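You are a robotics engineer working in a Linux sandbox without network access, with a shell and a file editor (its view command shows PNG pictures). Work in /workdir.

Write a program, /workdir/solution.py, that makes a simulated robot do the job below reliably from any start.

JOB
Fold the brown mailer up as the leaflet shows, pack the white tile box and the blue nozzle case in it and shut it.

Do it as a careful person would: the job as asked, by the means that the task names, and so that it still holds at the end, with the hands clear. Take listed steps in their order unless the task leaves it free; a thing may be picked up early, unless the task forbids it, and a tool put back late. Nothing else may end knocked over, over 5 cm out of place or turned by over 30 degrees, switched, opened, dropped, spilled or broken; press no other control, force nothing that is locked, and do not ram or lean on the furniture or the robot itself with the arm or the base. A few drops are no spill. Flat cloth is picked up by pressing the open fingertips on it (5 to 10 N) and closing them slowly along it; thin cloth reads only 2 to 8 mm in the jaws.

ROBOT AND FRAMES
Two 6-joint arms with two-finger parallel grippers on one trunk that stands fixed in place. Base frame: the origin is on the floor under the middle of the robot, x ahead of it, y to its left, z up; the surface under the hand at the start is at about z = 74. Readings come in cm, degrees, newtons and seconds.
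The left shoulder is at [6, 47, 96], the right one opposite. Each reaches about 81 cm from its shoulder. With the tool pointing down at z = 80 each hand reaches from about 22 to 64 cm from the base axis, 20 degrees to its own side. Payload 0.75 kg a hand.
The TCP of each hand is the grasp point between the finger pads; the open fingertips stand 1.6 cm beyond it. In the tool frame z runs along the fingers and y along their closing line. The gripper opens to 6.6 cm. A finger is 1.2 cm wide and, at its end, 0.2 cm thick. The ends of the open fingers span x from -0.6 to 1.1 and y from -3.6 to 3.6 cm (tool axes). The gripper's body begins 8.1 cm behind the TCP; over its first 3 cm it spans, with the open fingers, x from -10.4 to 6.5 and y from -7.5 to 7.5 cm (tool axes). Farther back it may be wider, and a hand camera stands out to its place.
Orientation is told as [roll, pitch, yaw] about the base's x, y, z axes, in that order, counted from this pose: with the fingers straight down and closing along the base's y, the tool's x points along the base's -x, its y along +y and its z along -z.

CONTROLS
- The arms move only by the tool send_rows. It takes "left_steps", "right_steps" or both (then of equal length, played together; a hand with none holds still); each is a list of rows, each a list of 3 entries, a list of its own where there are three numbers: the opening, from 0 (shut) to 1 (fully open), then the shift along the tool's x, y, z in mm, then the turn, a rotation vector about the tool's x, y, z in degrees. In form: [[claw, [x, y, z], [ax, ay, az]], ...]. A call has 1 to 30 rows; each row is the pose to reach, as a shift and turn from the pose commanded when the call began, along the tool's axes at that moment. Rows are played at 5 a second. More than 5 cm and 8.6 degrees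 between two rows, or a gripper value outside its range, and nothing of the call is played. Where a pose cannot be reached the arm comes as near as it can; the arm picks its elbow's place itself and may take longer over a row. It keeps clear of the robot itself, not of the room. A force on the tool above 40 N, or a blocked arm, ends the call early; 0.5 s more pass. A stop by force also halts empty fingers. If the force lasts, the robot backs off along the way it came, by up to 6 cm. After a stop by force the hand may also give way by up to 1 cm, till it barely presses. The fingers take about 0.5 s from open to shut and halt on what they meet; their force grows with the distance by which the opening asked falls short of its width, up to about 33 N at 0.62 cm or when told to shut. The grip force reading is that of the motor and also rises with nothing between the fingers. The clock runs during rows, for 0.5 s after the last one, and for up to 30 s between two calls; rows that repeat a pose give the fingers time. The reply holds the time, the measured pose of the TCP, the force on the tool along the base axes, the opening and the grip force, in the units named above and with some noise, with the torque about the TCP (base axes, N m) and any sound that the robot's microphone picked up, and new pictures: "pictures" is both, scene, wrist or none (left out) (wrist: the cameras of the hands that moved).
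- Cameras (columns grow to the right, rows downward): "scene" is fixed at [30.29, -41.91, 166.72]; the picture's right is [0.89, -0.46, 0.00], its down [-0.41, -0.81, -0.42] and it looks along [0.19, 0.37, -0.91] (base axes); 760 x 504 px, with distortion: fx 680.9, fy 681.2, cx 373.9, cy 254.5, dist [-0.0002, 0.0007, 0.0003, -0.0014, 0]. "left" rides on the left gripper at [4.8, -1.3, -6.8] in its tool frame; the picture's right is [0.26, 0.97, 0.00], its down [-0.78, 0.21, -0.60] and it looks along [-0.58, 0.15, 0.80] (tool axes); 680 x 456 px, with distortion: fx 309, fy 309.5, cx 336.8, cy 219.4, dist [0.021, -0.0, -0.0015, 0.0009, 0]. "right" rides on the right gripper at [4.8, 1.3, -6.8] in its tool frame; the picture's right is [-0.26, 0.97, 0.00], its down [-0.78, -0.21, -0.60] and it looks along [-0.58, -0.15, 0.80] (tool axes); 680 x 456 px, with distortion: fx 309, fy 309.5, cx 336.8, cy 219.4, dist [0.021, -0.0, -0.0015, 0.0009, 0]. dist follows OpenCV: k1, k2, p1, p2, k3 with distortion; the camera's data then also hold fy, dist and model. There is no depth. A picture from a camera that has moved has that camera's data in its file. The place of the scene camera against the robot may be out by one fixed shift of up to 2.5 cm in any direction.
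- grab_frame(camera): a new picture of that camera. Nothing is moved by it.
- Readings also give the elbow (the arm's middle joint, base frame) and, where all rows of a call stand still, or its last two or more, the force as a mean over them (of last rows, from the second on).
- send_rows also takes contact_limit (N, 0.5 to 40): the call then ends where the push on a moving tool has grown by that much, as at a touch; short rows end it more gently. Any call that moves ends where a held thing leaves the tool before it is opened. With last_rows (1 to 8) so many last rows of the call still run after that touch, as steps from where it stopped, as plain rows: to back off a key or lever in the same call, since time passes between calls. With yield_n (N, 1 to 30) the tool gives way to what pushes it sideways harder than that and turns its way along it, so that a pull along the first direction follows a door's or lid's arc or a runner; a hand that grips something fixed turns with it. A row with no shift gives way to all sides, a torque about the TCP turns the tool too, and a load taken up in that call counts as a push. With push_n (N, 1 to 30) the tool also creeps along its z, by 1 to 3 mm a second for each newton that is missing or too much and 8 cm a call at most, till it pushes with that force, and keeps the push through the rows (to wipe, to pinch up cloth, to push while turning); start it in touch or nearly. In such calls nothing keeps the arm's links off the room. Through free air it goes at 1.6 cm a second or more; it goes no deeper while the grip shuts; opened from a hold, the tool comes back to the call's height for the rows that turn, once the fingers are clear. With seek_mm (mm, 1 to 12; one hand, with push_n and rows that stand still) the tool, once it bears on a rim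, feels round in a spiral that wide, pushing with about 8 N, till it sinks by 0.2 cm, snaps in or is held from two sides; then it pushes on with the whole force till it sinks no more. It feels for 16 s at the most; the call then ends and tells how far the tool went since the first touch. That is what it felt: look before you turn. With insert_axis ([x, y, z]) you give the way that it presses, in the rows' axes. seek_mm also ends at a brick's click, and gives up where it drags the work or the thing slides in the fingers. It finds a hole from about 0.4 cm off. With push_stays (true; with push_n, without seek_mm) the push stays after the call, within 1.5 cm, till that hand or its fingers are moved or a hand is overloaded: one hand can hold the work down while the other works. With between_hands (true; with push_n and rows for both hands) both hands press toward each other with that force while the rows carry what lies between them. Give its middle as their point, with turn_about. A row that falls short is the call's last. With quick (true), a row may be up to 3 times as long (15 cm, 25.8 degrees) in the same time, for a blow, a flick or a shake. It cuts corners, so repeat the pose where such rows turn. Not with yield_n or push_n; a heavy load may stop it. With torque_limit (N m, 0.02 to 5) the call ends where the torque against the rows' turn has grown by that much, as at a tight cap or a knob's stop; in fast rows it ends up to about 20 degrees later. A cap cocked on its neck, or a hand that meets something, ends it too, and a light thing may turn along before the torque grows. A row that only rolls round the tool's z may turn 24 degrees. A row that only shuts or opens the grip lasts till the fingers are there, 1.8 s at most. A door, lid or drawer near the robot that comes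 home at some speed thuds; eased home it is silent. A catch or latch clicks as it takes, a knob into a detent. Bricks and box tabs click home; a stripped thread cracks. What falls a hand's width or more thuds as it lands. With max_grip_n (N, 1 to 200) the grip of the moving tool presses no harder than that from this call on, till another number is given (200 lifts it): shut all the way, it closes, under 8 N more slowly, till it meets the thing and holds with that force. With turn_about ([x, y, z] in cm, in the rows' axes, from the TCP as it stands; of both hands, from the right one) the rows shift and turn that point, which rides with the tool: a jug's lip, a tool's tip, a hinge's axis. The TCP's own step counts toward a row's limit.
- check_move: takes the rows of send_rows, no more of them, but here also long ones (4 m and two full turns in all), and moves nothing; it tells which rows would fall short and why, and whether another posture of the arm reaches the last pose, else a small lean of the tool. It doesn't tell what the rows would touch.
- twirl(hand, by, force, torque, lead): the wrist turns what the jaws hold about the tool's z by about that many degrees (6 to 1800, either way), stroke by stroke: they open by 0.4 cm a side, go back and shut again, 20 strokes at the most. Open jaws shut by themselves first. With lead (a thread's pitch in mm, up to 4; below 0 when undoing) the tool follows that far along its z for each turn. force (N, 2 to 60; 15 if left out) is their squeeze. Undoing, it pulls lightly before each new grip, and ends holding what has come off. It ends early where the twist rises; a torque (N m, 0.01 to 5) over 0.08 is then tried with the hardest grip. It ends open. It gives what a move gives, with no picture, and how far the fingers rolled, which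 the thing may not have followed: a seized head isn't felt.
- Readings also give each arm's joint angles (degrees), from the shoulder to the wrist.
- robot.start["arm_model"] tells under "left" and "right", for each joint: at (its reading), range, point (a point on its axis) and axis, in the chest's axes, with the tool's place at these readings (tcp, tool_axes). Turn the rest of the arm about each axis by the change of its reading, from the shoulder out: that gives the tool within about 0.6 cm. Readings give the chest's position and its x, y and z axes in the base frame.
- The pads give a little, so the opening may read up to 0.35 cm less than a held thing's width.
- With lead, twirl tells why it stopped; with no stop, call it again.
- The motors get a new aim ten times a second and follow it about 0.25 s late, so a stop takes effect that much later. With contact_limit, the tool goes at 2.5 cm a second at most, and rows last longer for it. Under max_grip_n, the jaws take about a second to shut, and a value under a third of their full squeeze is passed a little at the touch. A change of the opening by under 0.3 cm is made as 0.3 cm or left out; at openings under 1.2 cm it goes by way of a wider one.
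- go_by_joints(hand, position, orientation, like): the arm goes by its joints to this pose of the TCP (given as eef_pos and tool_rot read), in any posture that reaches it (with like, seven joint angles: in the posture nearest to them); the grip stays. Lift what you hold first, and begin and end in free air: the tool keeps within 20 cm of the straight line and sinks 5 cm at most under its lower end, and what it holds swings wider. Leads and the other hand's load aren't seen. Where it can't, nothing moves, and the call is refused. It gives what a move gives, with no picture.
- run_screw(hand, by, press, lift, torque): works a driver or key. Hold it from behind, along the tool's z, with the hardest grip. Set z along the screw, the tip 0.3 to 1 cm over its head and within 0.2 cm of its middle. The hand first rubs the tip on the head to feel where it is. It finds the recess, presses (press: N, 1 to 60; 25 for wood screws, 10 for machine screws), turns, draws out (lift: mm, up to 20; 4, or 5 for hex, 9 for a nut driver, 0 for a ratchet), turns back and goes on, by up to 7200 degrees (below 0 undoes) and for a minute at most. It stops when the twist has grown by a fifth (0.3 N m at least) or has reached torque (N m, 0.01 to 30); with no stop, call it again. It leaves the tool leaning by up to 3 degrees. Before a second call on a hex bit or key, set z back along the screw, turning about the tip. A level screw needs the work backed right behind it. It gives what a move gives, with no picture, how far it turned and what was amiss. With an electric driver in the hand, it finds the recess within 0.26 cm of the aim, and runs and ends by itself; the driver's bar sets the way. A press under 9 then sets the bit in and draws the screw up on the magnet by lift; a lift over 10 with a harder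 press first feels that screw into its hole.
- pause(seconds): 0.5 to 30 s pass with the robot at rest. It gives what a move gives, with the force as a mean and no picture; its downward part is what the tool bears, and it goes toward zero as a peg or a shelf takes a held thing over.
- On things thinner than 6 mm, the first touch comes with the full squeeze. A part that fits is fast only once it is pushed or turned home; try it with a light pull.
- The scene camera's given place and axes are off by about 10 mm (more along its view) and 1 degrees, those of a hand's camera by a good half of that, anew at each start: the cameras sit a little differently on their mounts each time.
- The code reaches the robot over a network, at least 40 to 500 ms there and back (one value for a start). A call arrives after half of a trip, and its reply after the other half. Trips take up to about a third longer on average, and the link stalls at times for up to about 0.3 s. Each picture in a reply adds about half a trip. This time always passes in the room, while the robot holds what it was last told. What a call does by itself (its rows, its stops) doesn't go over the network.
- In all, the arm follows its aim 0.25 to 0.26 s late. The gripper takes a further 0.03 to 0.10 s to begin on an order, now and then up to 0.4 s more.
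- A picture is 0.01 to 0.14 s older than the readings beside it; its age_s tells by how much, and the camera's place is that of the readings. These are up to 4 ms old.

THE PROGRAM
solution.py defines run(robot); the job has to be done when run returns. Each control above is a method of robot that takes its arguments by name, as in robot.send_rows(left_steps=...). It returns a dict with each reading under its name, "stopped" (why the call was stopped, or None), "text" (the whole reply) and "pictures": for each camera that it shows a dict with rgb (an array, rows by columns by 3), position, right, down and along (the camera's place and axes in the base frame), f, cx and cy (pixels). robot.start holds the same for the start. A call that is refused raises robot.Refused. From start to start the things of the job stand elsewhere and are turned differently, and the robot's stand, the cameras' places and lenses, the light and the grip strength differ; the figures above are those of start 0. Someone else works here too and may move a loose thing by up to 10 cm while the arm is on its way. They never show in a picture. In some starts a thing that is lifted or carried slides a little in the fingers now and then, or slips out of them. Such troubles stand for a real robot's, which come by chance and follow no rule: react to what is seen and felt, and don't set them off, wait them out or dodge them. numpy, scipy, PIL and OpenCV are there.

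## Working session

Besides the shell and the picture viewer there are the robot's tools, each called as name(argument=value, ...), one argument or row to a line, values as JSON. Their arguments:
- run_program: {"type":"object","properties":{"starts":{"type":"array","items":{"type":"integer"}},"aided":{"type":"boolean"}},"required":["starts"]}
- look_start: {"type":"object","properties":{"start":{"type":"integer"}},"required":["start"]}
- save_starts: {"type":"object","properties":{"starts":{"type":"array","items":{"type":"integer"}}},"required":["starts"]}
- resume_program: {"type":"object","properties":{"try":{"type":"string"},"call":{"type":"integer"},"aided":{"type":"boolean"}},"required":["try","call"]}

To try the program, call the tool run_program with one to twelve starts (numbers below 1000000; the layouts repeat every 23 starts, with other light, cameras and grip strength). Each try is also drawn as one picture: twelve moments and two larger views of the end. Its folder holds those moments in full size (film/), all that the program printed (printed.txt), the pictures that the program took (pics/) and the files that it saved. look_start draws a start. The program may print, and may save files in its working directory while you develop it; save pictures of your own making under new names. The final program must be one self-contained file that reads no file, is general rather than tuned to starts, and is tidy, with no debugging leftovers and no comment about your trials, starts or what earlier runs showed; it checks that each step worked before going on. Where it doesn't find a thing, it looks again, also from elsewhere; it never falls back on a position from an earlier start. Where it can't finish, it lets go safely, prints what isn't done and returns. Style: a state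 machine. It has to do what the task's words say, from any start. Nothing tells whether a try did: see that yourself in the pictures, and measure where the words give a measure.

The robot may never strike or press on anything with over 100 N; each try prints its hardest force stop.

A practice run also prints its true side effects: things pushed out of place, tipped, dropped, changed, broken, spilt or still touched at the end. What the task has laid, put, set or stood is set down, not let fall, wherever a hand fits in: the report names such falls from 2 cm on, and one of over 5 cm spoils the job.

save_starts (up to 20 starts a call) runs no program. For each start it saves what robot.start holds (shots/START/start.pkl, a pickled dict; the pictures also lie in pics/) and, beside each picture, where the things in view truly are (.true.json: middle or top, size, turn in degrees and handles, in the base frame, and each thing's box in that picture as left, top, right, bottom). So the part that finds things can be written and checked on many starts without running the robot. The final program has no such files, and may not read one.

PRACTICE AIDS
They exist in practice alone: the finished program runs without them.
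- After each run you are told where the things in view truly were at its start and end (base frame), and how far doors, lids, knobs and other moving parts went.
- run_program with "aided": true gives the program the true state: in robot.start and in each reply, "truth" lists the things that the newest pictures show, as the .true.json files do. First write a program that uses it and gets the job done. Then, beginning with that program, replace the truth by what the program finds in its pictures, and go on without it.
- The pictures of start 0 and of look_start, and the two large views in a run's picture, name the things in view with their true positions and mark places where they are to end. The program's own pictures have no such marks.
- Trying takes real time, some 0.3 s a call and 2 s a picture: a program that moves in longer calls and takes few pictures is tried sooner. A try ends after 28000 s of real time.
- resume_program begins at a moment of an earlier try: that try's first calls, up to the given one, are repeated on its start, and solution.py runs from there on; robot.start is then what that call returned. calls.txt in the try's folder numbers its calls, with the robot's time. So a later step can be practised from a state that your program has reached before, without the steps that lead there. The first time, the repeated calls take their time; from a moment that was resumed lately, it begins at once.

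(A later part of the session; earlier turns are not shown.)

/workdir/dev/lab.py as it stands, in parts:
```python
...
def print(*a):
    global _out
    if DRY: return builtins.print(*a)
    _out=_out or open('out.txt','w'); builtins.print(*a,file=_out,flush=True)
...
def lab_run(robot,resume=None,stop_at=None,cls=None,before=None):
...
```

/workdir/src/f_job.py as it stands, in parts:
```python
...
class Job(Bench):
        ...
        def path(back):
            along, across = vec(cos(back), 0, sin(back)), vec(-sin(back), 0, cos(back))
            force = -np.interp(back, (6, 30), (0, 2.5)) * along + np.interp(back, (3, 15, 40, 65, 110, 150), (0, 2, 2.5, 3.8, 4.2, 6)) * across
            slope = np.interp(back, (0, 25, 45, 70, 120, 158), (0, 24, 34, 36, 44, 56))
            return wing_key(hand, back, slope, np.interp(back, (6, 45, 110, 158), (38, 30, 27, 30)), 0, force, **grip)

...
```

```bash
cd /workdir; sed -n 381,710p src/f_job.py; cat dev/lab.py
```

```text
                behind = self.lag(hand) @ ahead
                push = np.clip(push + 1.2 * behind, -2, 4)
                if behind < .7:
                    break

    # Ears and side walls

    def fold_ears(self, hand):
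        self.take_wall(OTHER[hand])
        for _ in range(3):
            if self.mailer[hand + " back ear"] < 35:
                self.fold_back_ear(hand)
            if self.mailer[hand + " front ear"] < 55:
                self.flatten_ear(hand, "front")
            self.inspect(hand)
            if self.mailer[hand + " back ear"] >= 35 and self.mailer[hand + " front ear"] >= 55:
                return
        raise Trouble("an ear still stands out")

    def fold_back_ear(self, hand):
        """Push a back ear round from the side, low enough for the fingers to pass under the lid's wing."""
        ear, R, rest = hand + " back ear", aim(hand, 0, 38, -90), self.mailer["back"]

        def key(angle, back, along=3, gap=0, push=0):
            x = np.interp(back, (55, 75), (7.5, 6.9))
            p, n = spot({"back": back, ear: angle}, ear, x, (8 + along) * SIDE[hand], -.1 - gap)
            return pad_key(p - .45 * n, R, 0, push * n)

        first, last = key(-5, rest, gap=.9), key(70, rest, gap=1.5)
        self.travel({hand: [shifted(first, -4 * R[:, 2])]})
        self.go({hand: [first]}, step=1.5)
        self.mailer.expect(ear, 58, 32)
        self.go({hand: [key(20, 80, push=1), key(50, 80, push=1.2), key(90, 78, 2.7, push=1.2), key(130, 70, 3.2, push=1.2)]})
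        if norm(self.lag(hand)) > 2:
            self.mailer.expect(ear, 15, 25)
        self.go({hand: [key(95, rest, 2.8), last, shifted(last, -3 * R[:, 2])]}, step=1.5)
        self.mailer.expect("back", min(rest, 63), 10)

    def flatten_ear(self, hand, wall):
        """From above, push an ear of an upright wall nearly flat on it, so that it springs back to about square."""
        ear, s = f"{hand} {wall} ear", 1 if wall == "back" else -1
        R = leaning(-24 if wall == "back" else 8, aim(hand, 0, 72, -90))

        def key(angle, gap=0, rise=0, push=0):
            p, n = spot({wall: 90, ear: angle}, ear, 8.4 * s, 11 * SIDE[hand], -.1 - gap)
            return pad_key(p - .55 * n + rise * EZ, R, 0, push * n)

        start = max(-5, min(self.mailer[ear] - 25, 40))
        self.travel({hand: [key(start, .8, 4.5)]})
        self.go({hand: [key(start, .8)]}, step=2)
        self.mailer.expect(ear, 82, 12 if start > 0 else 28)
        self.go(self.braced(hand, [key(a, push=np.interp(a, (110, 170), (0, 3))) for a in range(10, 171, 20) if a > start]), dwell=1)
        self.go(self.braced(hand, [key(150), key(130), key(130, rise=4.5)]), step=1.5)

    def fold_side(self, hand):
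        creases = [f"{hand} {name}" for name in ("outer", "top", "inner")]
        self.take_wall(OTHER[hand])
        if self.mailer[creases[0]] < 15 and self.mailer["back"] > 78:
            self.flatten_ear(hand, "back")
        for _ in range(2):
            outer, top, inner = (self.mailer[crease] for crease in creases)
            for crease, angle in zip(creases, (50, 45, 40)):
                self.mailer.expect(crease, angle, 20)
            if top + inner < 50:
                self.roll_side(hand, outer, top, inner)
            else:
                self.gather_side(hand, outer)
            clicked = self.latch(hand)
            for crease, angle in zip(creases, (90, 85, 95) if clicked else (54, 50, 50)):
                self.mailer.expect(crease, angle, 4 if clicked else 18)
            self.inspect(hand)
            outer, top, inner = (self.mailer[crease] for crease in creases)
            if outer > 80 and top + inner > 150:
                break
        else:
            raise Trouble("its tab has not caught")
        for crease in creases + [hand + " front ear", hand + " back ear"]:
            self.mailer.expect(crease, 90, .01)

    def roll_side(self, hand, outer, top, inner):
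        """Raise the outer wall and roll the inner wall over the ears."""
        s = SIDE[hand]
        stages = [(25, 15, 0, 45, 0, 3.5), (55, 18, 0, 45, 0, 3), (90, 20, 5, 45, 0, 2.5), (90, 20, 5, 45, .85, 2.5),
                  (90, 50, 10, 50, .9, 2.5), (90, 85, 10, 58, .85, 2.8), (90, 90, 40, 68, .7, 3.5), (90, 80, 80, 75, .4, 3.6)]
        if outer < 15:
            under = [Key(vec(.45, s * y, z), aim(hand, 0, 45, -90), 0) for y, z in ((23, 7), (23, .7), (19.2, .7))]
            self.travel({hand: under[:1]})
            self.go({hand: under[1:2]}, step=2)
            self.slip_under(hand, under[2], 8)
        else:
            behind = flap_key(hand, outer, top, inner, 45, 0, 2.5, 1.5)
            self.travel({hand: [shifted(behind, vec(0, 3 * s, 3))]})
            self.go({hand: [behind]}, step=1)
        for stage in stages[outer >= 15:]:
            self.go({hand: [flap_key(hand, *stage)], self.holder: [self.held(87 if stage[0] < 90 else 90, press=12)]}, step=.6)

    def gather_side(self, hand, outer):
        """Take a side that has been rolled and has sprung back between the fingers again."""
        behind = outer_key(hand, outer, 30, 1, 2)
        self.travel({hand: [shifted(behind, vec(0, 4 * SIDE[hand], 2))]})
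        self.go({hand: [behind], self.holder: [self.held(press=12)]}, step=1.5)
        stages = ((outer, 30, 1), (max(outer, 75), 38, 1), (90, 45, 1), (90, 60, .85), (90, 70, .65), (90, 76, .4))
        self.go({hand: [outer_key(hand, *stage) for stage in stages]}, step=.5, turn=4)

    def latch(self, hand):
        """Squeeze the double wall and rock it, which works the inner wall down. Tells whether the tab clicked."""
        s, clicks = SIDE[hand], self.clicks

        def rock(*stages):
            for elevation, grip in stages:
                key = Key(vec(.45, s * (7.9 if elevation > 85 else 7.6), 2.9), aim(hand, 0, elevation, -90), grip)
                self.go({hand: [key]}, turn=3, dwell=1, max_grip_n=25)

        rock((88, 0))
        for _ in range(4):
            if self.clicks > clicks:
                break
            rock(*((88, .3), (78, .33), (78, 0)) if self.arms[hand].width < 1.15 else ((80, 0), (72, 0)), (84, 0), (93, 0))
        self.go({hand: [Key(vec(.45, s * 8, 2.9), aim(hand, 0, 90, -90), .45)]}, dwell=2)
        self.lift(hand, 6.5 * EZ)
        return self.clicks > clicks

    def seat(self, *hands):
        """Press on top of side walls, so that their tabs are right home."""
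        tops = {hand: pad_key(vec(0, 7.85 * SIDE[hand], 6.35), aim(hand, 0, 74, -90)) for hand in hands}
        self.travel({hand: [shifted(top, 4 * EZ)] for hand, top in tops.items()})
        self.go({hand: [shifted(top, .9 * EZ)] for hand, top in tops.items()}, step=2)
        self.settle(*hands)
        self.go({hand: [top, top._replace(force=-12 * EZ)] for hand, top in tops.items()}, dwell=1)
        self.go({hand: [top, shifted(top, 5 * EZ)] for hand, top in tops.items()}, step=2)

    def square_back(self, hand):
        """Push the back wall home against the finished side wall, by a wing of the lid."""
        self.take_wall(OTHER[hand])
        for most in (8, 11):
            back, slope, wing = self.wing_state(hand)
            if back > 82:
                break
            wing += 5
            grip = self.take_wing(hand, back, slope, wing)
            self.go({self.holder: [self.held(press=15)]})
            self.mailer.expect("back", 80, 12)
            for angle, push in ((back + 6, 1), (70, 2), (76, 2.5), (82, 3), (88, 3.5), (92, 4), (92, 6), (92, most)):
                if angle > back:
                    key = wing_key(hand, angle, 20, wing, 0, vec(-push, 0, -.2 * push), **grip)
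                    self.go(self.braced(hand, [key]), step=.4, dwell=1)
            rest = wing_key(hand, 88, 45, wing, 0, **grip)
            self.go(self.braced(hand, [wing_key(hand, 90, 20, wing, 0, **grip), rest, rest._replace(grip=.4)]))
            self.go({hand: [wing_key(hand, 88, 45, wing, .4, x=13.8, y=15)], self.holder: [self.held(press=10)]}, step=2)
            self.mailer.expect("back", 87, 10)
            self.inspect(hand)
            if self.mailer["back"] < 82:
                self.mailer.expect("back", 80, 12)
                self.look(hand)
        require(self.mailer["back"] > 82, "it has sprung back")
        self.seat(hand)

    def seat_sides(self):
        self.leave_wall()
        self.travel({hand: [self.vantage(hand)] for hand in SIDE})
        self.look(*SIDE)
        self.seat(*SIDE)
        self.inspect(*SIDE)

    # Packing

    def lies_inside(self, thing):
        """Whether a thing lies on the base, clear of where the lid's flaps go."""
        place = self.places.get(thing)
        if not place:
            return False
        p, R = self.local(place.p, rot(place.yaw * EZ))
        x, y = np.abs(R[:2, :2]) @ (thing.length / 2, thing.width / 2)
        return -4.15 < p[0] - x and p[0] + x < 4.9 and abs(p[1]) + y < 6.9

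    def pack(self, thing, y):
        if not self.places[thing]:
            self.find(thing)
        lies = self.axes.T @ (self.places[thing].p - self.origin)
        if abs(lies[0]) > 4.6 or abs(lies[1]) > 8:
            hand = self.carry_in(thing, y)
        else:
            hand = "left" if y > 0 else "right"
            if not self.lies_inside(thing):
                self.slide(hand, thing, self.axes @ (vec(.4, y, lies[2]) - lies), aim(hand, 0, 80, 180), CARD)
        self.inspect(hand)
        self.places[thing] = self.spot_thing(thing, (hand, "scene"), self.origin, 9, TABLE + CARD)
        require(self.lies_inside(thing), "it does not lie well in the mailer")

    def carry_in(self, thing, y):
        """Bring a thing low over the table to the mailer's side, and over the wall. Gives the hand that did it."""
        hand = self.pick(thing)

        def key(x, y, height):
            return self.from_base(thing_key(hand, Place(self.origin + self.axes @ vec(x, y, 0), self.mailer.yaw), height, 0))

        beside = 22 * SIDE[hand]
        self.go({hand: [shifted(self.key(hand), 2 * EZ), key(0, beside, 2.5)]}, step=1.5)
        self.check_grip(hand, thing)
        self.look(OTHER[hand])
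        self.go({hand: [key(0, .8 * beside, 8.5), key(.4, y, 8.5)]}, step=2)
        self.look(OTHER[hand])
        self.set_down(hand, thing, key(.4, y, CARD + GRASP_HEIGHT))
        return hand

    # The lid

    def fold_wing(self, hand):
        self.take_wall(OTHER[hand])
        self.inspect(hand)
        if self.mailer[hand + " wing"] < 45:
            self.bend_wing(hand)
            self.inspect(hand)
            require(self.mailer[hand + " wing"] > 40, "it has sprung back")
        if self.mailer[hand + " wing"] < 82:
            self.flatten_wing(hand)
            self.inspect(hand)
            require(self.mailer[hand + " wing"] > 78, "it has sprung back")

    def bend_wing(self, hand):
        """Take a wing from the lid's edge and turn it past the right angle."""
        s, (back, slope, wing) = SIDE[hand], self.wing_state(hand)

        def key(slope, wing, grip=0, gap=0):
            Q, t = wing_pose(hand, back, slope - back, wing)
            slant = np.interp(wing, (30, 115), (first_slant, 30))
            R = tool(-Q[:, 0] * cos(slant) - s * Q[:, 1] * sin(slant), s * Q[:, 1])
            return pad_key(Q @ vec(15.8, s * 9.9, CARD / 2) + t - gap * R[:, 2], R, grip)

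        for first_slant in (34, 42, 50, 58):
            if self.posture(hand, shifted(key(slope, wing, .5, 4), .7 * EX)) is not None:
                break
        self.travel({hand: [shifted(key(slope, wing, .5, 4), vec(0, 3 * s, 3)), key(slope, wing, .5, 4)]})
        self.go({hand: [key(slope, wing, .5), key(slope, wing, .2)]}, step=1.5)
        self.pinch(hand, key(slope, wing), 33)
        self.mailer.expect(hand + " wing", 58, 15)
        self.go({hand: [key(np.interp(a, (wing, 100), (slope, 68)), a) for a in (30, 50, 70, 90, 105, 120) if a > wing]}, dwell=1)
        self.go({hand: [key(62, 90), key(54, 60), key(54, 60, .3)]})
        self.go({hand: [key(54, 60, .3, 4.5)]}, step=2)

    def flatten_wing(self, hand):
        """Squeeze a bent wing flat on the lid, so that it springs back no farther than square."""
        s = SIDE[hand]
        Q, t = fold(self.mailer.angles)["lid"]

        def key(y, front, rear):
            p = Q @ vec(15.9, s * y, (front + rear) / 2) + t
            return pad_key(p, tool(-s * Q[:, 1], -Q[:, 0]), (front - rear) / 6.6)

        def swung(angle, rear):
            return key(7.2 + 3.6 * cos(angle), 3.6 * sin(angle) + .3, rear)

        self.travel({hand: [shifted(key(14, 3.4, -1.2), vec(0, 2 * s, 4)), key(14, 3.4, -1.2)]})
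        self.go({hand: [key(9.5, 3.4, -1.2)]}, step=1.5, max_grip_n=20)
        self.mailer.expect(hand + " wing", 90, 12)
        self.go({hand: [swung(75, -1.1), swung(95, -1), swung(115, -.5), swung(135, -.1), swung(155, 0)]})
        self.go({hand: [key(3.6, CARD, CARD)]}, dwell=2)
        self.go({hand: [swung(150, -.5), swung(120, -.9), swung(90, -1), key(12, 3.9, -1)]}, step=1.2)
        self.go({hand: [shifted(key(16, 3.9, -1), 4 * EZ)]}, step=3)

    def place_backstop(self, hand, *cameras):
        self.travel({hand: [backstop_key(hand, 2.2, 7.5)]})
        self.look(*cameras)
        self.go({hand: [backstop_key(hand, 1.2)]}, step=2)
        self.go({hand: [backstop_key(hand)]}, dwell=1)

    def fold_tuck(self, hand):
        """Bring the lid half over by the tuck flap and crease the flap there, against the other hand."""
        other = OTHER[hand]
        lid, tuck = self.mailer["back"] + self.mailer["lid"] - 90, self.mailer["tuck"]
        if lid < -15:
            self.take_wall(other)
        self.travel({hand: [tuck_key(hand, lid, tuck, .5, y=12)]})
        self.go({hand: [tuck_key(hand, lid, tuck, .5), tuck_key(hand, lid, tuck, .2)]}, step=1.5)
        self.pinch(hand, tuck_key(hand, lid, tuck), 25)
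        self.mailer.expect("tuck", 45, 20)
        if self.holder:
            self.go({hand: [tuck_key(hand, -40, angle) for angle in (20, 40, 60, 85) if angle > tuck]}, dwell=1)
            self.leave_wall()
            self.travel({other: [self.vantage(other)]})
        self.mailer.expect("lid", 0, 20)
        stages = ((-20, 85, 2), (0, 85, 3), (15, 80, 3), (28, 75, 2.5), (36, 75, 2), (42, 85, 2))
        self.go({hand: [tuck_key(hand, a, b, 0, -press * EZ) for a, b, press in stages if a > min(lid, 40)]})
        self.mailer.expect("lid", 47, 5)
        self.mailer.expect("tuck", 75, 8)
        self.look(other)
        self.place_backstop(other)
        self.go({hand: [tuck_key(hand, 42, 102, 0, vec(2.3, 0, -1.5))], other: [backstop_key(other, push=1.8)]}, dwell=1)
        self.go({hand: [tuck_key(hand, 22, 55), tuck_key(hand, 18, 52, .25)], other: [backstop_key(other)]}, dwell=1)
        self.go({hand: [tuck_key(hand, 16, 52, .25, y=12)]}, step=1.5)
        self.mailer.expect("lid", 11, 10)
        self.mailer.expect("tuck", 52, 10)
        self.inspect(hand)
        require(self.mailer["tuck"] > 35, "it has sprung back")

    def shut(self, hand):
        """Lead the tuck flap in behind the front wall with one finger, then press the lid home with the other."""
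        other, s = OTHER[hand], SIDE[hand]
        if norm(self.key(other).p - backstop_key(other).p) > 3:
            self.place_backstop(other, hand)
        lid, tuck = self.mailer["back"] + self.mailer["lid"] - 90, self.mailer["tuck"]
        above = guide_key(hand, lid, tuck, 12, 1, 2.5)
        self.travel({hand: [shifted(above, vec(0, 9 * s, 2)), above]})
        self.go({hand: [guide_key(hand, lid, tuck, 12, 1, .6)]}, step=1.5)
        self.settle(hand)
        self.mailer.expect("lid", 55, 20)
        self.mailer.expect("tuck", 65, 20)
        for stage in ((22, 54, 12, 1), (31, 58, 12, 1), (38, 63, 12, 1), (43, 70, 12, 1), (46, 78, 13, 1), (48, 88, 15, 1),
                      (49, 98, 17, 1), (50, 108, 20, .9), (52, 113, 21, .8), (56, 113, 21, .8), (60, 111, 21, .8)):
            if sum(stage[:2]) > lid + tuck:
                force = guide_force(*stage[:2])
                self.go({hand: [guide_key(hand, *stage, force=force)], other: [backstop_key(other, push=.8 * force[0])]},
                        step=.4, dwell=1)
        self.go({hand: [lid_key(hand, 61, 18, .8, 3.5)]}, step=.4, dwell=1)
        self.go({hand: [lid_key(hand, 62, 12, 1, 4)], other: [backstop_key(other)]}, step=.3, turn=3, dwell=1)
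        self.go({other: [backstop_key(other, 2), backstop_key(other, 2.7, 7)]}, step=1.5)
        for angle, lean, press in ((66, 0, 4.5), (75, -8, 5), (84, -10, 6), (91, -10, 8), (92, -10, 12)):
            self.go({hand: [lid_key(hand, angle, lean, 1, press)]}, step=.4, turn=4, dwell=1)
        self.lift(hand, 8 * EZ)
        self.mailer.expect("lid", 85, 18)
        self.mailer.expect("tuck", 85, 20)
        self.inspect(*SIDE)
        require(self.mailer["back"] + self.mailer["lid"] > 175 and self.mailer["tuck"] > 75, "it has sprung open")


def run(robot):
    Job(robot).run()
"""development harness round the program in src/"""
import resource,sys,os,glob,pickle,builtins,copy,types,time,traceback
import numpy as np
np.set_printoptions(precision=2,suppress=True,linewidth=200)
sys.path.insert(0,'/workdir/dev')
for _f in sorted(glob.glob(os.environ.get('SRC','/workdir/src')+'/*.py')): exec(compile(open(_f).read(),_f,'exec'),globals())
_out=None; DRY=False
def print(*a):
    global _out
    if DRY: return builtins.print(*a)
    _out=_out or open('out.txt','w'); builtins.print(*a,file=_out,flush=True)
SHORT={'front':'F','back':'B','lid':'L','tuck':'T'}
for _s in SIDE:
    for _n,_k in(('front ear','FE'),('back ear','BE'),('wing','W'),('outer','O'),('top','P'),('inner','I')): SHORT[f'{_s} {_n}']=_s[0]+_k
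TRUE={'front wall':'front','back wall':'back','lid':'lid','tuck flap':'tuck'}
for _s in SIDE:
    for _n,_k in(('front ear','front ear'),('back ear','back ear'),('lid wing','wing'),('outer wall','outer'),('wall top','top'),('inner wall','inner')): TRUE[f'{_s} {_n}']=f'{_s} {_k}'
NAMES={TILES:'white tile box',NOZZLES:'blue nozzle case'}
class Stop(BaseException): pass
def where(depth=2):
    f=sys._getframe(depth); o=[]
    while f and len(o)<2:
        if f.f_code.co_filename.endswith(('e_bench.py','f_job.py')) and f.f_code.co_name not in('<lambda>','run'): o.append(f'{f.f_code.co_name}:{f.f_lineno}')
        f=f.f_back
    return '<'.join(o)
class LabCameras(Cameras):
    def view(s,camera):
        v=super().view(camera); g=s.rig; v.number=g.pictures; g.pictures+=1; return v
    def sight(s,view):
        ok=super().sight(view); g=s.rig
        g.records.append(dict(kind='sight',n=g.n,ok=ok,views=[meta(view)],blank=s.blanks[-1],truth=g.T.get('brown mailer')))
        if not ok: print(f'   sight {view.camera} pic{view.number} REJECTED')
        return ok
    def calibrate(s):
        m=super().calibrate(); g=s.rig
        print('   calibrated',len(s.sightings),'rms',np.sqrt((s.misses**2).mean(1)).round(1),g.pose_error(m))
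        for h,a in g.arms.items(): print('    ',h,a.errors)
        print('     scene',s.scene_errors); return m
def meta(v): return dict(number=v.number,camera=v.camera,position=v.position,axes=v.axes,play=v.play,joints=v.joints)
class LabJob(Job):
    stop_at=None; verbose=True
    def __init__(s,robot):
        s.n=0; s.pictures=0; s.A={}; s.T={}; s.last=dict(robot.start); s.last.pop('pictures',None); s.records=[]; s.fresh=set()
        super().__init__(robot); s.cameras.__class__=LabCameras; s.note(robot.start)
    def note(s,r):
        for t in r.get('truth',[]):
            s.T[t['name']]=t; n=t['name'].replace('brown mailer ','')
            if 'now' in t: s.A[TRUE.get(n,n)]=t['now']; s.fresh.add(TRUE.get(n,n))
    def call(s,control,**k):
        if os.path.exists('/workdir/dev/deadline') and time.time()>float(open('/workdir/dev/deadline').read()): print('WALL CLOCK'); raise Stop()
        s.n+=1
        r=super().call(control,**k); s.last.update({k:v for k,v in r.items() if k not in('pictures','truth')})
        if control!='grab_frame': s.fresh=set()
        s.note(r)
        ex=[l for l in r.get('text','').split('\n') if l and not l.startswith(('time','left_','right_','chest','left joints','right joints','stops so far'))]
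        if ex and control!='grab_frame': print('  !!',s.n,ex)
        if control=='send_rows' and s.verbose: s.show(where(),*[h for h in SIDE if h+'_steps' in k])
        return r
    def angles_text(s): return ' '.join(f"{SHORT.get(k,k)}={v:.0f}{'' if k in s.fresh else '?'}" for k,v in s.A.items() if abs(v)>1.5 and not(s.mailer and s.mailer.doubt.get(k,1)<.1 and abs(v-s.mailer[k])<6))
    def show(s,tag='',*hands):
        o=f" #{s.n} {s.last.get('time'):.0f}s {tag}"
        for h in hands: o+=f" |{h[0]}{s.at(h).round(1)} d{-s.lag(h).round(1)} F{(s.axes.T@s.last[h+'_contact_force']).round(0).astype(int)} w{s.last[h+'_gripper_width']}"
        m=s.T.get('brown mailer')
        if m and s.mailer: o+=' |'+s.pose_error(s.mailer)
        print(o,s.angles_text())
    def pose_error(s,m):
        t=s.T.get('brown mailer')
        if not t: return f'at {m.origin[:2]} {m.yaw:.1f}'
        return f"err{(m.origin[:2]-t['centre'][:2]).round(1)} {wrap(m.yaw-t['yaw']-90):.0f}"+(f" tilt{t['tilt']}" if t['tilt'] else '')
    def look(s,*hands,**k):
        known=copy.deepcopy(s.mailer); views=[]; real=s.cameras.view
        def spy(c): views.append(real(c)); return views[-1]
        s.cameras.view=spy; t0=time.process_time()
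        try: return super().look(*hands,**k)
        finally:
            del s.cameras.view; m=s.mailer; dt=time.process_time()-t0
            s.records.append(dict(kind='look',n=s.n,state=s.state.name,where=where(),known=known,views=[meta(v) for v in views],k=k,seen=copy.deepcopy(m),A={c:s.A[c] for c in s.fresh},truth=s.T.get('brown mailer'),keys={h:(s.arms[h].tip(s.arms[h].measured),s.arms[h].width) for h in SIDE}))
            o=[]
            for c in CREASES:
                if m.doubt[c]>.1 or abs(s.A.get(c,m[c])-m[c])>6:
                    tr=f'/{s.A[c]:.0f}' if c in s.fresh else ''
                    o.append(f"{SHORT[c]}={m[c]:.0f}{tr}"+('!' if tr and abs(s.A[c]-m[c])>6 else ''))
            print(f"LOOK #{s.n} p{views[0].number if views else ''} {where()} {''.join(h[0] for h in hands)} {s.pose_error(m)} mis{[round(m.misfit(v)) for v in views]} {' '.join(o)} ({dt:.1f}s)")
    def spot_thing(s,thing,cameras,middle,reach,*a):
        n0=s.pictures; p=super().spot_thing(thing,cameras,middle,reach,*a); t=s.T.get(NAMES[thing])
        print(f"SPOT #{s.n} p{n0}-{s.pictures-1} {where()} {thing.name}",'NONE' if not p else f"{p.p} {p.yaw:.0f}"+(f" err{(p.p[:2]-t['centre'][:2]).round(2)} {wrap(p.yaw-t['yaw'],180):.0f}" if t else ''))
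        return p
    def find(s,*things):
        n0=s.pictures
        try: return super().find(*things)
        finally:
            for thing in things:
                p=s.places[thing]; t=s.T.get(NAMES[thing])
                print(f"FIND #{s.n} p{n0}-{s.pictures-1} {thing.name}",'NONE' if not p else f"{p.p} {p.yaw:.0f}"+(f" err{(p.p[:2]-t['centre'][:2]).round(2)} {wrap(p.yaw-t['yaw'],180):.0f}" if t else ''))
    def choose_workplace(s):
        w=super().choose_workplace(); print('   workplace',w.origin); return w
    def steps(s):
        def wrapped(state,f):
            def g():
                s.checkpoint()
                if s.stop_at==state.name: raise Stop()
                print(f"== {state.name} #{s.n} {s.last.get('time'):.0f}s {time.strftime('%H:%M')}",s.angles_text())
                try: return f()
                except Trouble as e:
                    print('TROUBLE',e,'at',[f'{x.name}:{x.lineno}' for x in traceback.extract_tb(e.__traceback__) if '/src' in x.filename][-5:]); raise
            return g
        return {k:wrapped(k,f) for k,f in super().steps().items()}
    def checkpoint(s):
        if DRY: return
        keep={k:s.__dict__.pop(k) for k in('robot','records')}
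        pickle.dump(s,open(f'ck_{s.n}_{s.state.name}.pkl','wb')); s.__dict__.update(keep)
        pickle.dump(s.records,open('records.pkl','wb'))
def lab_run(robot,resume=None,stop_at=None,cls=None,before=None):
    if resume:
        g=pickle.load(open(glob.glob(f'/workdir/runs/{resume[0]}/ck_{resume[1]}_*.pkl')[0],'rb')); g.robot=robot; g.records=[]; g.pictures=0
        if cls: g.__class__=cls
    else: g=(cls or LabJob)(robot)
    g.stop_at=stop_at
    try:
        if before: before(g)
        g.run()
    except Stop: pass
    finally:
        print(f"== END #{g.n} {g.last.get('time')}s {g.state.name} tries",{k.name:v for k,v in g.attempts.items() if v>1},g.angles_text(),f'cpu {time.process_time():.0f} rss {resource.getrusage(0).ru_maxrss//1024}',time.strftime('%H:%M'))
        g.checkpoint()
def load_view(run,m):
    import json
    f=[x for x in sorted(glob.glob(f'/workdir/runs/{run}/pics/*.png')) if not os.path.basename(x).startswith('000')][m['number']]
    assert m['camera'] in f,(f,m)
    c=json.load(open(f[:-3]+'json')); c['rgb']=cv2.imread(f)[...,::-1].copy()
    v=View(c,m['position'],m['axes'],m['play']); v.camera,v.joints,v.number,v.file,v.rgb=m['camera'],m['joints'],m['number'],f,c['rgb']; return v
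```

```bash
cd /workdir; nproc; ps aux --sort=-%cpu | head -5 | cut -c1-200; cat dev/dry.py; cat dev/sum.sh; cat dev/rows.py | head -40
```

```text
2
USER       PID %CPU %MEM    VSZ   RSS TTY      STAT START   TIME COMMAND
root      8466  0.4  0.0      0     0 ?        I    16:52   0:55 [kdamond.0]
root         1  0.2  0.3  68132 14556 ?        S<Ll 06:07   2:15 /process_api --firecracker-init --addr 0.0.0.0:2024 --max-ws-buffer-size 32768 --block-local-connections --log-vsock-port 5002 --contro
import sys; sys.path.insert(0,'/workdir/dev')
import lab; lab.DRY=True
from lab import *
import geo,json
def truths(i):
    T={}
    for c in('left','right','scene'):
        d=json.load(open(f'/workdir/shots/{i}/pics/000_{c}.true.json')); T.update({t['name']:t for t in d['things']})
    return T
class Fake:
    class Refused(Exception): pass
    def __init__(s,start): s.start=start
class DryCameras(Cameras):
    def view(s,camera):
        g=s.rig; g.t+=.5; g.pictures+=1
        if camera!='scene': return None
        if not hasattr(s,'sv'):
            s.sv=View(g.robot.start['pictures']['scene'],*s.scene,vec(1,1,1.5,1,1,1)); ch,_=g.real.adjust([s.sv],np.full(6,1e-3)); s.sv=s.sv.moved(ch[-6:])
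        return s.sv
    def sight(s,v): return True
    def calibrate(s): return s.rig.mailer or s.rig.real
class DryJob(Job):
    def __init__(s,i,verbose=False):
        s.T=truths(i); m=s.T['brown mailer']; s.real=Mailer(vec(*m['centre'][:2],74),wrap(m['yaw']+90)); s.t=0; s.pictures=0; s.verbose=verbose
        s.things={t:Place(vec(*s.T[n]['centre'][:2],74),s.T[n]['yaw']) for t,n in NAMES.items() if n in s.T}; s.low=[]; s.carried=None; s.calls=0; s.said=set()
        super().__init__(Fake(pickle.load(open(f'/workdir/shots/{i}/start.pkl','rb')))); s.cameras.__class__=DryCameras
    def call(s,control,**k):
        for a in s.arms.values(): a.measured=a.goal.copy(); a.width=max(a.grip*6.6,.3)
        s.calls+=1; s.t+=.8+.2*len(k.get('left_steps') or k.get('right_steps') or []); return {'stopped':None,'text':''}
    def look(s,*hands,**k):
        s.t+=1.5*(1+len(hands)); s.pictures+=1+len(hands); return 0
    def make_room(s):
        if os.environ.get('WP'):
            x,y,a=map(float,os.environ['WP'].split(',')); s.workplace=Mailer(vec(x,y,74),a); s.things={TILES:Place(vec(40,42,74),0),NOZZLES:Place(vec(40,-42,74),0)}; s.places=dict(s.things); return
        return super().make_room()
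    def spot_thing(s,thing,*a): s.t+=.5; s.pictures+=1; return s.things.get(thing) if sys._getframe(1).f_code.co_name!='set_down' or len(a[0])==2 else None
    def find(s,*things):
        s.stand_back(*LOOKOUTS[0]); s.places.update({t:s.things[t] for t in things})
    def check_grip(s,*a): pass
    def pick(s,thing):
        s.carried=thing; return super().pick(thing)
    def pull_nearer(s,hand,thing):
        super().pull_nearer(hand,thing); p=s.origin+s.axes@s.at(hand); p[2]=74; print('   pulled',thing.name,s.things[thing].p,'->',p); s.things[thing]=s.things[thing]._replace(p=p)
    def set_down(s,hand,thing,key):
        p=s.origin+s.axes@(key.p+.45*key.R[:,0]); p[2]=74; new=Place(p,heading(s.axes@key.R[:,0])); 
        if s.state is State.CLEAR: print('   park',thing.name,s.things[thing].p[:2],'->',p[:2],hand)
        s.things[thing]=new; super().set_down(hand,thing,key); s.carried=None
    def latch(s,hand): super().latch(hand); return True
    def play(s,plan,**k):
        travel=sys._getframe(1).f_code.co_name=='travel'; a={SHORT[c]:v for c,v in s.mailer.angles.items()} if s.mailer else {}; worst={}; ap=99
        def bad(n,v): worst[n]=min(round(v,1),worst.get(n,99))
        n=len(next(iter(plan.values())))
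        for i in range(n-1,-1,-1 if travel else -3):
            K={h:(*s.local(*s.arms[h].tip(plan[h][i][0])),plan[h][i][1]) if h in plan else s.key(h)[:3] for h in SIDE}
            if norm(K['left'][0]-K['right'][0])<35: ap=min(ap,geo.apart(K['left'],K['right']))
            for h in plan:
                if K[h][0][2]>22: continue
                if travel and a:
                    for m,v in geo.clear(*K[h],h,a,1.0).items(): bad(h[0]+':'+m,v)
                P=np.vstack(list(geo.cloud(*K[h],h).values())); W=P@s.axes.T+s.origin
                if W[:,0].min()<17.6: bad(h[0]+':trunk',W[:,0].min())
                if s.state.name not in('SURVEY','CLEAR','CENTRE') and not s.carried: s.low.append(P[P[:,2]<3.3][::5])
                for t,pl in s.things.items():
                    if t is s.carried: continue
                    U=(W-pl.p)@rot(pl.yaw*EZ); d=np.linalg.norm(np.maximum(np.abs(U-t.height/2*EZ)-vec(*t[1:])/2,0),axis=1).min()
                    if d<1.2: bad(h[0]+':'+t.name,d)
                for nm,t in s.T.items():
                    if 'leaflet' in nm and 'size' in t and len(t['size'])==3:
                        U=(W-t['centre'])@rot(t['yaw']*EZ); d=np.linalg.norm(np.maximum(np.abs(U)-vec(*t['size'])/2,0),axis=1).min()
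                        if d<2: bad(h[0]+':leaflet',d)
        if worst or ap<2.5:
            line=('   PATH ' if travel else '   go ')+where()+f' apart {ap} '+geo.fmt(worst)
            if line not in s.said: print(line); s.said.add(line)
        return super().play(plan,**k)
    def steps(s):
        def wrapped(state,f):
            def g():
                if s.stop_at==state.name: raise Stop()
                if s.verbose: print(f"== {state.name} {s.t:.0f}s calls {s.calls} pics {s.pictures}")
                try: return f()
                except Trouble as e:
                    print('TROUBLE',e,'at',[f'{x.name}:{x.lineno}' for x in traceback.extract_tb(e.__traceback__) if '/src' in x.filename][-5:]); raise Stop()
            return g
        return {k:wrapped(k,f) for k,f in super().steps().items()}
if __name__=='__main__':
    stop=sys.argv[1]
    for i in map(int,sys.argv[2:]):
        g=DryJob(i,len(sys.argv)==3); g.stop_at=stop; print(f'--- layout {i} blank {g.real.origin[:2]} {g.real.yaw:.0f}',[p.p[:2] for p in g.things.values()])
        try: g.run()
        except Stop: pass
        if g.workplace: print(f'   end {g.state.name} t={g.t:.0f} workplace {g.workplace.origin[:2]} {g.workplace.yaw:.0f}')
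        if g.low: pickle.dump(np.vstack(g.low),open('/tmp/low.pkl','wb'))
#!/bin/bash
# compact summary of runs: sum.sh [run number]
date +%T; n=${1:-$(ls /workdir/runs | tail -1 | cut -c1-3)}
for d in /workdir/runs/${n}*; do echo "### $(basename $d)"; grep -v '^ #' $d/out.txt | cut -c1-${2:-200}; grep -A14 Traceback $d/printed.txt; done; true
"""rows.py run STATE nth hand regex angles [lo hi]: compact per-call lines"""
import sys,re
run,state,nth,hand,pat,ang=sys.argv[1:7]; lo,hi=(int(sys.argv[7]),int(sys.argv[8])) if len(sys.argv)>7 else (0,999); n=0; on=False; out=[]
for l in open(f'/workdir/runs/{run}/out.txt'):
    if l.startswith('=='): n+=l.split()[1]==state; on=l.split()[1]==state and n==int(nth)
    if not on: continue
    if '!!' in l: out.append(l.strip()[:60]); continue
    m=re.match(r' #(\d+) \S+ (\S+) (.*)',l)
    if not m or not re.search(pat,m[2]): continue
    o=[m[1],m[2].split('<')[0]]
    for h in hand:
        k=re.search(r'\|'+h+r'(\[.*?\]) d(\[.*?\]) F(\[.*?\]) (w\S+)',l)
        if k: o+=[h+re.sub(r'\[ ','[',re.sub(' +',' ',k[1]+k[2]+k[3])),k[4]]
    o+=[x for a in ang.split(',') for x in re.findall(r' ('+a+r'=?-?\d+\??)',l)]
    out.append(' '.join(o))
print('\n'.join(out[lo:hi]))
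```

```bash
cd /workdir; cat > solution.py <<'E'
import sys; sys.path.insert(0,'/workdir/dev')
from lab import *
def run(robot): lab_run(robot)
E
cp -r src /tmp/src_057; python3 -c "import time; print(time.time()+85*60)" > dev/deadline; sleep 240; cat /tmp/bash_jobs.1000/3374684c982b/stdout | cut -c1-200 | head -80
```

```text
--- layout 0 blank [ 39.3 -17.6] -7 [array([43.8, 12. ]), array([ 60.2, -37. ])]
   park tile box [43.8 12. ] -> [56. 32.] left
   go rock:492<latch:494 apart 2.2 
   go rock:492<latch:498 apart 2.2 
   go rock:492<latch:498 apart 1.3 
   go latch:499<fold_side:448 apart 2.0 
   go latch:500<fold_side:448 apart 2.2 
   PATH roll_side:467<fold_side:445 apart 7.6 r:tip+/rP=0.7 r:tip+/rI=-0.8 r:tip-/rP=1.0 r:tip-/rI=-0.7 r:f+/rI=0.0 r:f-/rI=0.4
   go set_down:304<carry_in:583 apart 10.6 r:tile box=0.2
   go shut:684 apart 2.0 
   go shut:692 apart 1.9 
   go shut:698 apart 2.3 
   go shut:698 apart 1.9 
   go shut:698 apart 1.8 
   go shut:699 apart 2.4 
TROUBLE it has sprung open at ['<lambda>:69', 'shut:703', 'require:25']
   end SHUT t=812 workplace [35.3  0. ] 0
--- layout 1 blank [26.6 -0.1] -16 [array([27.5, 28.8]), array([ 49. , -28.3])]
   park tile box [27.5 28.8] -> [46. 46.] left
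   park nozzle case [ 49.  -28.3] -> [ 30. -28.] right
   go rock:492<latch:494 apart 2.2 
   go rock:492<latch:498 apart 2.2 
   go rock:492<latch:498 apart 1.3 
   go latch:499<fold_side:448 apart 2.0 
   go latch:500<fold_side:448 apart 2.2 
   PATH roll_side:467<fold_side:445 apart 7.4 r:tip+/rP=0.4 r:tip+/rI=-0.7 r:tip-/rP=0.6 r:tip-/rI=-0.8 r:f+/rI=-0.1 r:f-/rI=0.3
   go roll_side:468<fold_side:445 apart 25.6 r:nozzle case=0.8
   go set_down:304<carry_in:583 apart 10.6 r:tile box=0.2
   go shut:684 apart 2.0 
   go shut:692 apart 1.9 
   go shut:698 apart 2.3 
   go shut:698 apart 1.9 
   go shut:698 apart 1.8 
   go shut:699 apart 2.4 
TROUBLE it has sprung open at ['<lambda>:69', 'shut:703', 'require:25']
   end SHUT t=838 workplace [35.3 -1. ] 0
--- layout 7 blank [28.7 -6.9] -6 [array([40.7, 14.3]), array([ 46.4, -35.4])]
   park tile box [40.7 14.3] -> [30. 42.] left
   park nozzle case [ 46.4 -35.4] -> [ 40. -42.] right
   go rock:492<latch:494 apart 2.2 
   go rock:492<latch:498 apart 2.2 
   go rock:492<latch:498 apart 1.3 
   go latch:499<fold_side:448 apart 2.0 
   go latch:500<fold_side:448 apart 2.2 
   PATH roll_side:467<fold_side:445 apart 7.6 r:tip+/rP=0.7 r:tip+/rI=-0.8 r:tip-/rP=0.9 r:tip-/rI=-0.7 r:f+/rI=0.0 r:f-/rI=0.4
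   go set_down:304<carry_in:583 apart 10.6 r:tile box=0.2
   go shut:684 apart 2.0 
   go shut:692 apart 1.9 
   go shut:698 apart 2.3 
   go shut:698 apart 1.9 
   go shut:698 apart 1.8 
   go shut:699 apart 2.4 
TROUBLE it has sprung open at ['<lambda>:69', 'shut:703', 'require:25']
   end SHUT t=838 workplace [35.3  0. ] 0
--- layout 8 blank [28.1 -3.3] 17 [array([47.5, 22.8]), array([ 39.6, -25.8])]
   park tile box [47.5 22.8] -> [56. 46.] left
   park nozzle case [ 39.6 -25.8] -> [ 30. -42.] right
   go rock:492<latch:494 apart 2.2 
   go rock:492<latch:498 apart 2.2 
   go rock:492<latch:498 apart 1.3 
   go latch:499<fold_side:448 apart 2.0 
   go latch:500<fold_side:448 apart 2.2 
   PATH roll_side:467<fold_side:445 apart 7.6 r:tip+/rP=0.7 r:tip+/rI=-0.8 r:tip-/rP=1.0 r:tip-/rI=-0.7 r:f+/rI=0.0 r:f-/rI=0.4
   go set_down:304<carry_in:583 apart 10.6 r:tile box=0.2
   go shut:684 apart 2.0 
   go shut:692 apart 1.9 
   go shut:698 apart 2.3 
   go shut:698 apart 1.9 
   go shut:698 apart 1.8 
   go shut:699 apart 2.4 
TROUBLE it has sprung open at ['<lambda>:69', 'shut:703', 'require:25']
   end SHUT t=839 workplace [35.3  0. ] 0
--- layout 10 blank [31.  -5.9] -17 [array([26.8, 22.7]), array([ 32.5, -38.1])]
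   PATH pick:260<park:168 apart 99 l:trunk=14.8
   go pick:268<park:168 apart 99 l:trunk=15.9
   go pick:268<park:168 apart 99 l:trunk=17.1
   park tile box [26.8 22.7] -> [30. 42.] left
   park nozzle case [ 32.5 -38.1] -> [ 32. -44.] right
   go rock:492<latch:494 apart 2.2 
   go rock:492<latch:498 apart 2.2 
```

```bash
cat /tmp/bash_jobs.1000/3374684c982b/stdout | cut -c1-200 | grep -v 'go rock\|go latch\|go shut\|roll_side:467\|sprung open\|r:tile box=0.2' | sed -n '12,200p'
```

```text
   end SHUT t=838 workplace [35.3  0. ] 0
--- layout 8 blank [28.1 -3.3] 17 [array([47.5, 22.8]), array([ 39.6, -25.8])]
   park tile box [47.5 22.8] -> [56. 46.] left
   park nozzle case [ 39.6 -25.8] -> [ 30. -42.] right
   end SHUT t=839 workplace [35.3  0. ] 0
--- layout 10 blank [31.  -5.9] -17 [array([26.8, 22.7]), array([ 32.5, -38.1])]
   PATH pick:260<park:168 apart 99 l:trunk=14.8
   go pick:268<park:168 apart 99 l:trunk=15.9
   go pick:268<park:168 apart 99 l:trunk=17.1
   park tile box [26.8 22.7] -> [30. 42.] left
   park nozzle case [ 32.5 -38.1] -> [ 32. -44.] right
   end SHUT t=835 workplace [35.3 -1. ] 0
--- layout 6 blank [34.1 -6. ] -16 [array([38.6, 28.7]), array([ 29.2, -31.3])]
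   park tile box [38.6 28.7] -> [32. 42.] left
   park nozzle case [ 29.2 -31.3] -> [ 48. -50.] right
   end SHUT t=839 workplace [35.3  0. ] 0
--- layout 12 blank [ 36.8 -14.6] 18 [array([47.7, 12.8]), array([ 32.8, -51.2])]
   park tile box [47.7 12.8] -> [52. 32.] left
   end SHUT t=815 workplace [35.3  0. ] 0
--- layout 13 blank [35.6 -4.4] -25 [array([42.1, 24.3]), array([ 51.2, -26.1])]
   park tile box [42.1 24.3] -> [52. 32.] left
   park nozzle case [ 51.2 -26.1] -> [ 56. -38.] right
   end SHUT t=837 workplace [35.3 -2. ] 0
--- layout 14 blank [29.6  4.8] 25 [array([32.7, 32.1]), array([ 43.1, -23.8])]
   park tile box [32.7 32.1] -> [30. 42.] left
   park nozzle case [ 43.1 -23.8] -> [ 30. -14.] right
   end SHUT t=835 workplace [35.3  0. ] 0
--- layout 16 blank [ 38.3 -14. ] 32 [array([42.7,  9.1]), array([ 57.6, -40.7])]
   park tile box [42.7  9.1] -> [52. 32.] left
   end SHUT t=815 workplace [35.3  0. ] 0
--- layout 17 blank [35.8  5.3] 11 [array([29.4, 34.4]), array([ 42.4, -28.5])]
   PATH pick:260<park:168 apart 99 l:trunk=17.6
   park tile box [29.4 34.4] -> [30. 44.] left
   park nozzle case [ 42.4 -28.5] -> [ 52. -32.] right
   end SHUT t=832 workplace [35.3  1. ] 0
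--- layout 18 blank [ 36.2 -18.1] 31 [array([44.5,  7.9]), array([ 50. , -40.5])]
   park tile box [44.5  7.9] -> [56. 32.] left
   end SHUT t=814 workplace [35.3  0. ] 0
--- layout 19 blank [ 32.6 -13.8] 11 [array([37.3, 13.6]), array([ 41.7, -43.9])]
   park tile box [37.3 13.6] -> [52. 34.] left
   end SHUT t=814 workplace [35.3  0. ] 0
--- layout 20 blank [25.  -0.1] 31 [array([46. , 22.1]), array([ 36.6, -27.8])]
   park tile box [46.  22.1] -> [56. 46.] left
   park nozzle case [ 36.6 -27.8] -> [ 30. -28.] right
   go roll_side:468<fold_side:445 apart 25.6 r:nozzle case=1.1
   end SHUT t=839 workplace [35.3  0. ] 0
--- layout 21 blank [ 38.8 -25.5] 15 [array([54.4, 12.9]), array([ 50.3, -38.6])]
   park tile box [54.4 12.9] -> [54. 32.] left
   park nozzle case [ 50.3 -38.6] -> [ 56. -42.] right
   end SHUT t=840 workplace [35.3  0. ] 0
--- layout 22 blank [ 39.4 -22.4] 0 [array([45.7,  8.4]), array([ 51.8, -39.1])]
   park tile box [45.7  8.4] -> [52. 32.] left
   end SHUT t=814 workplace [35.3  0. ] 0
```

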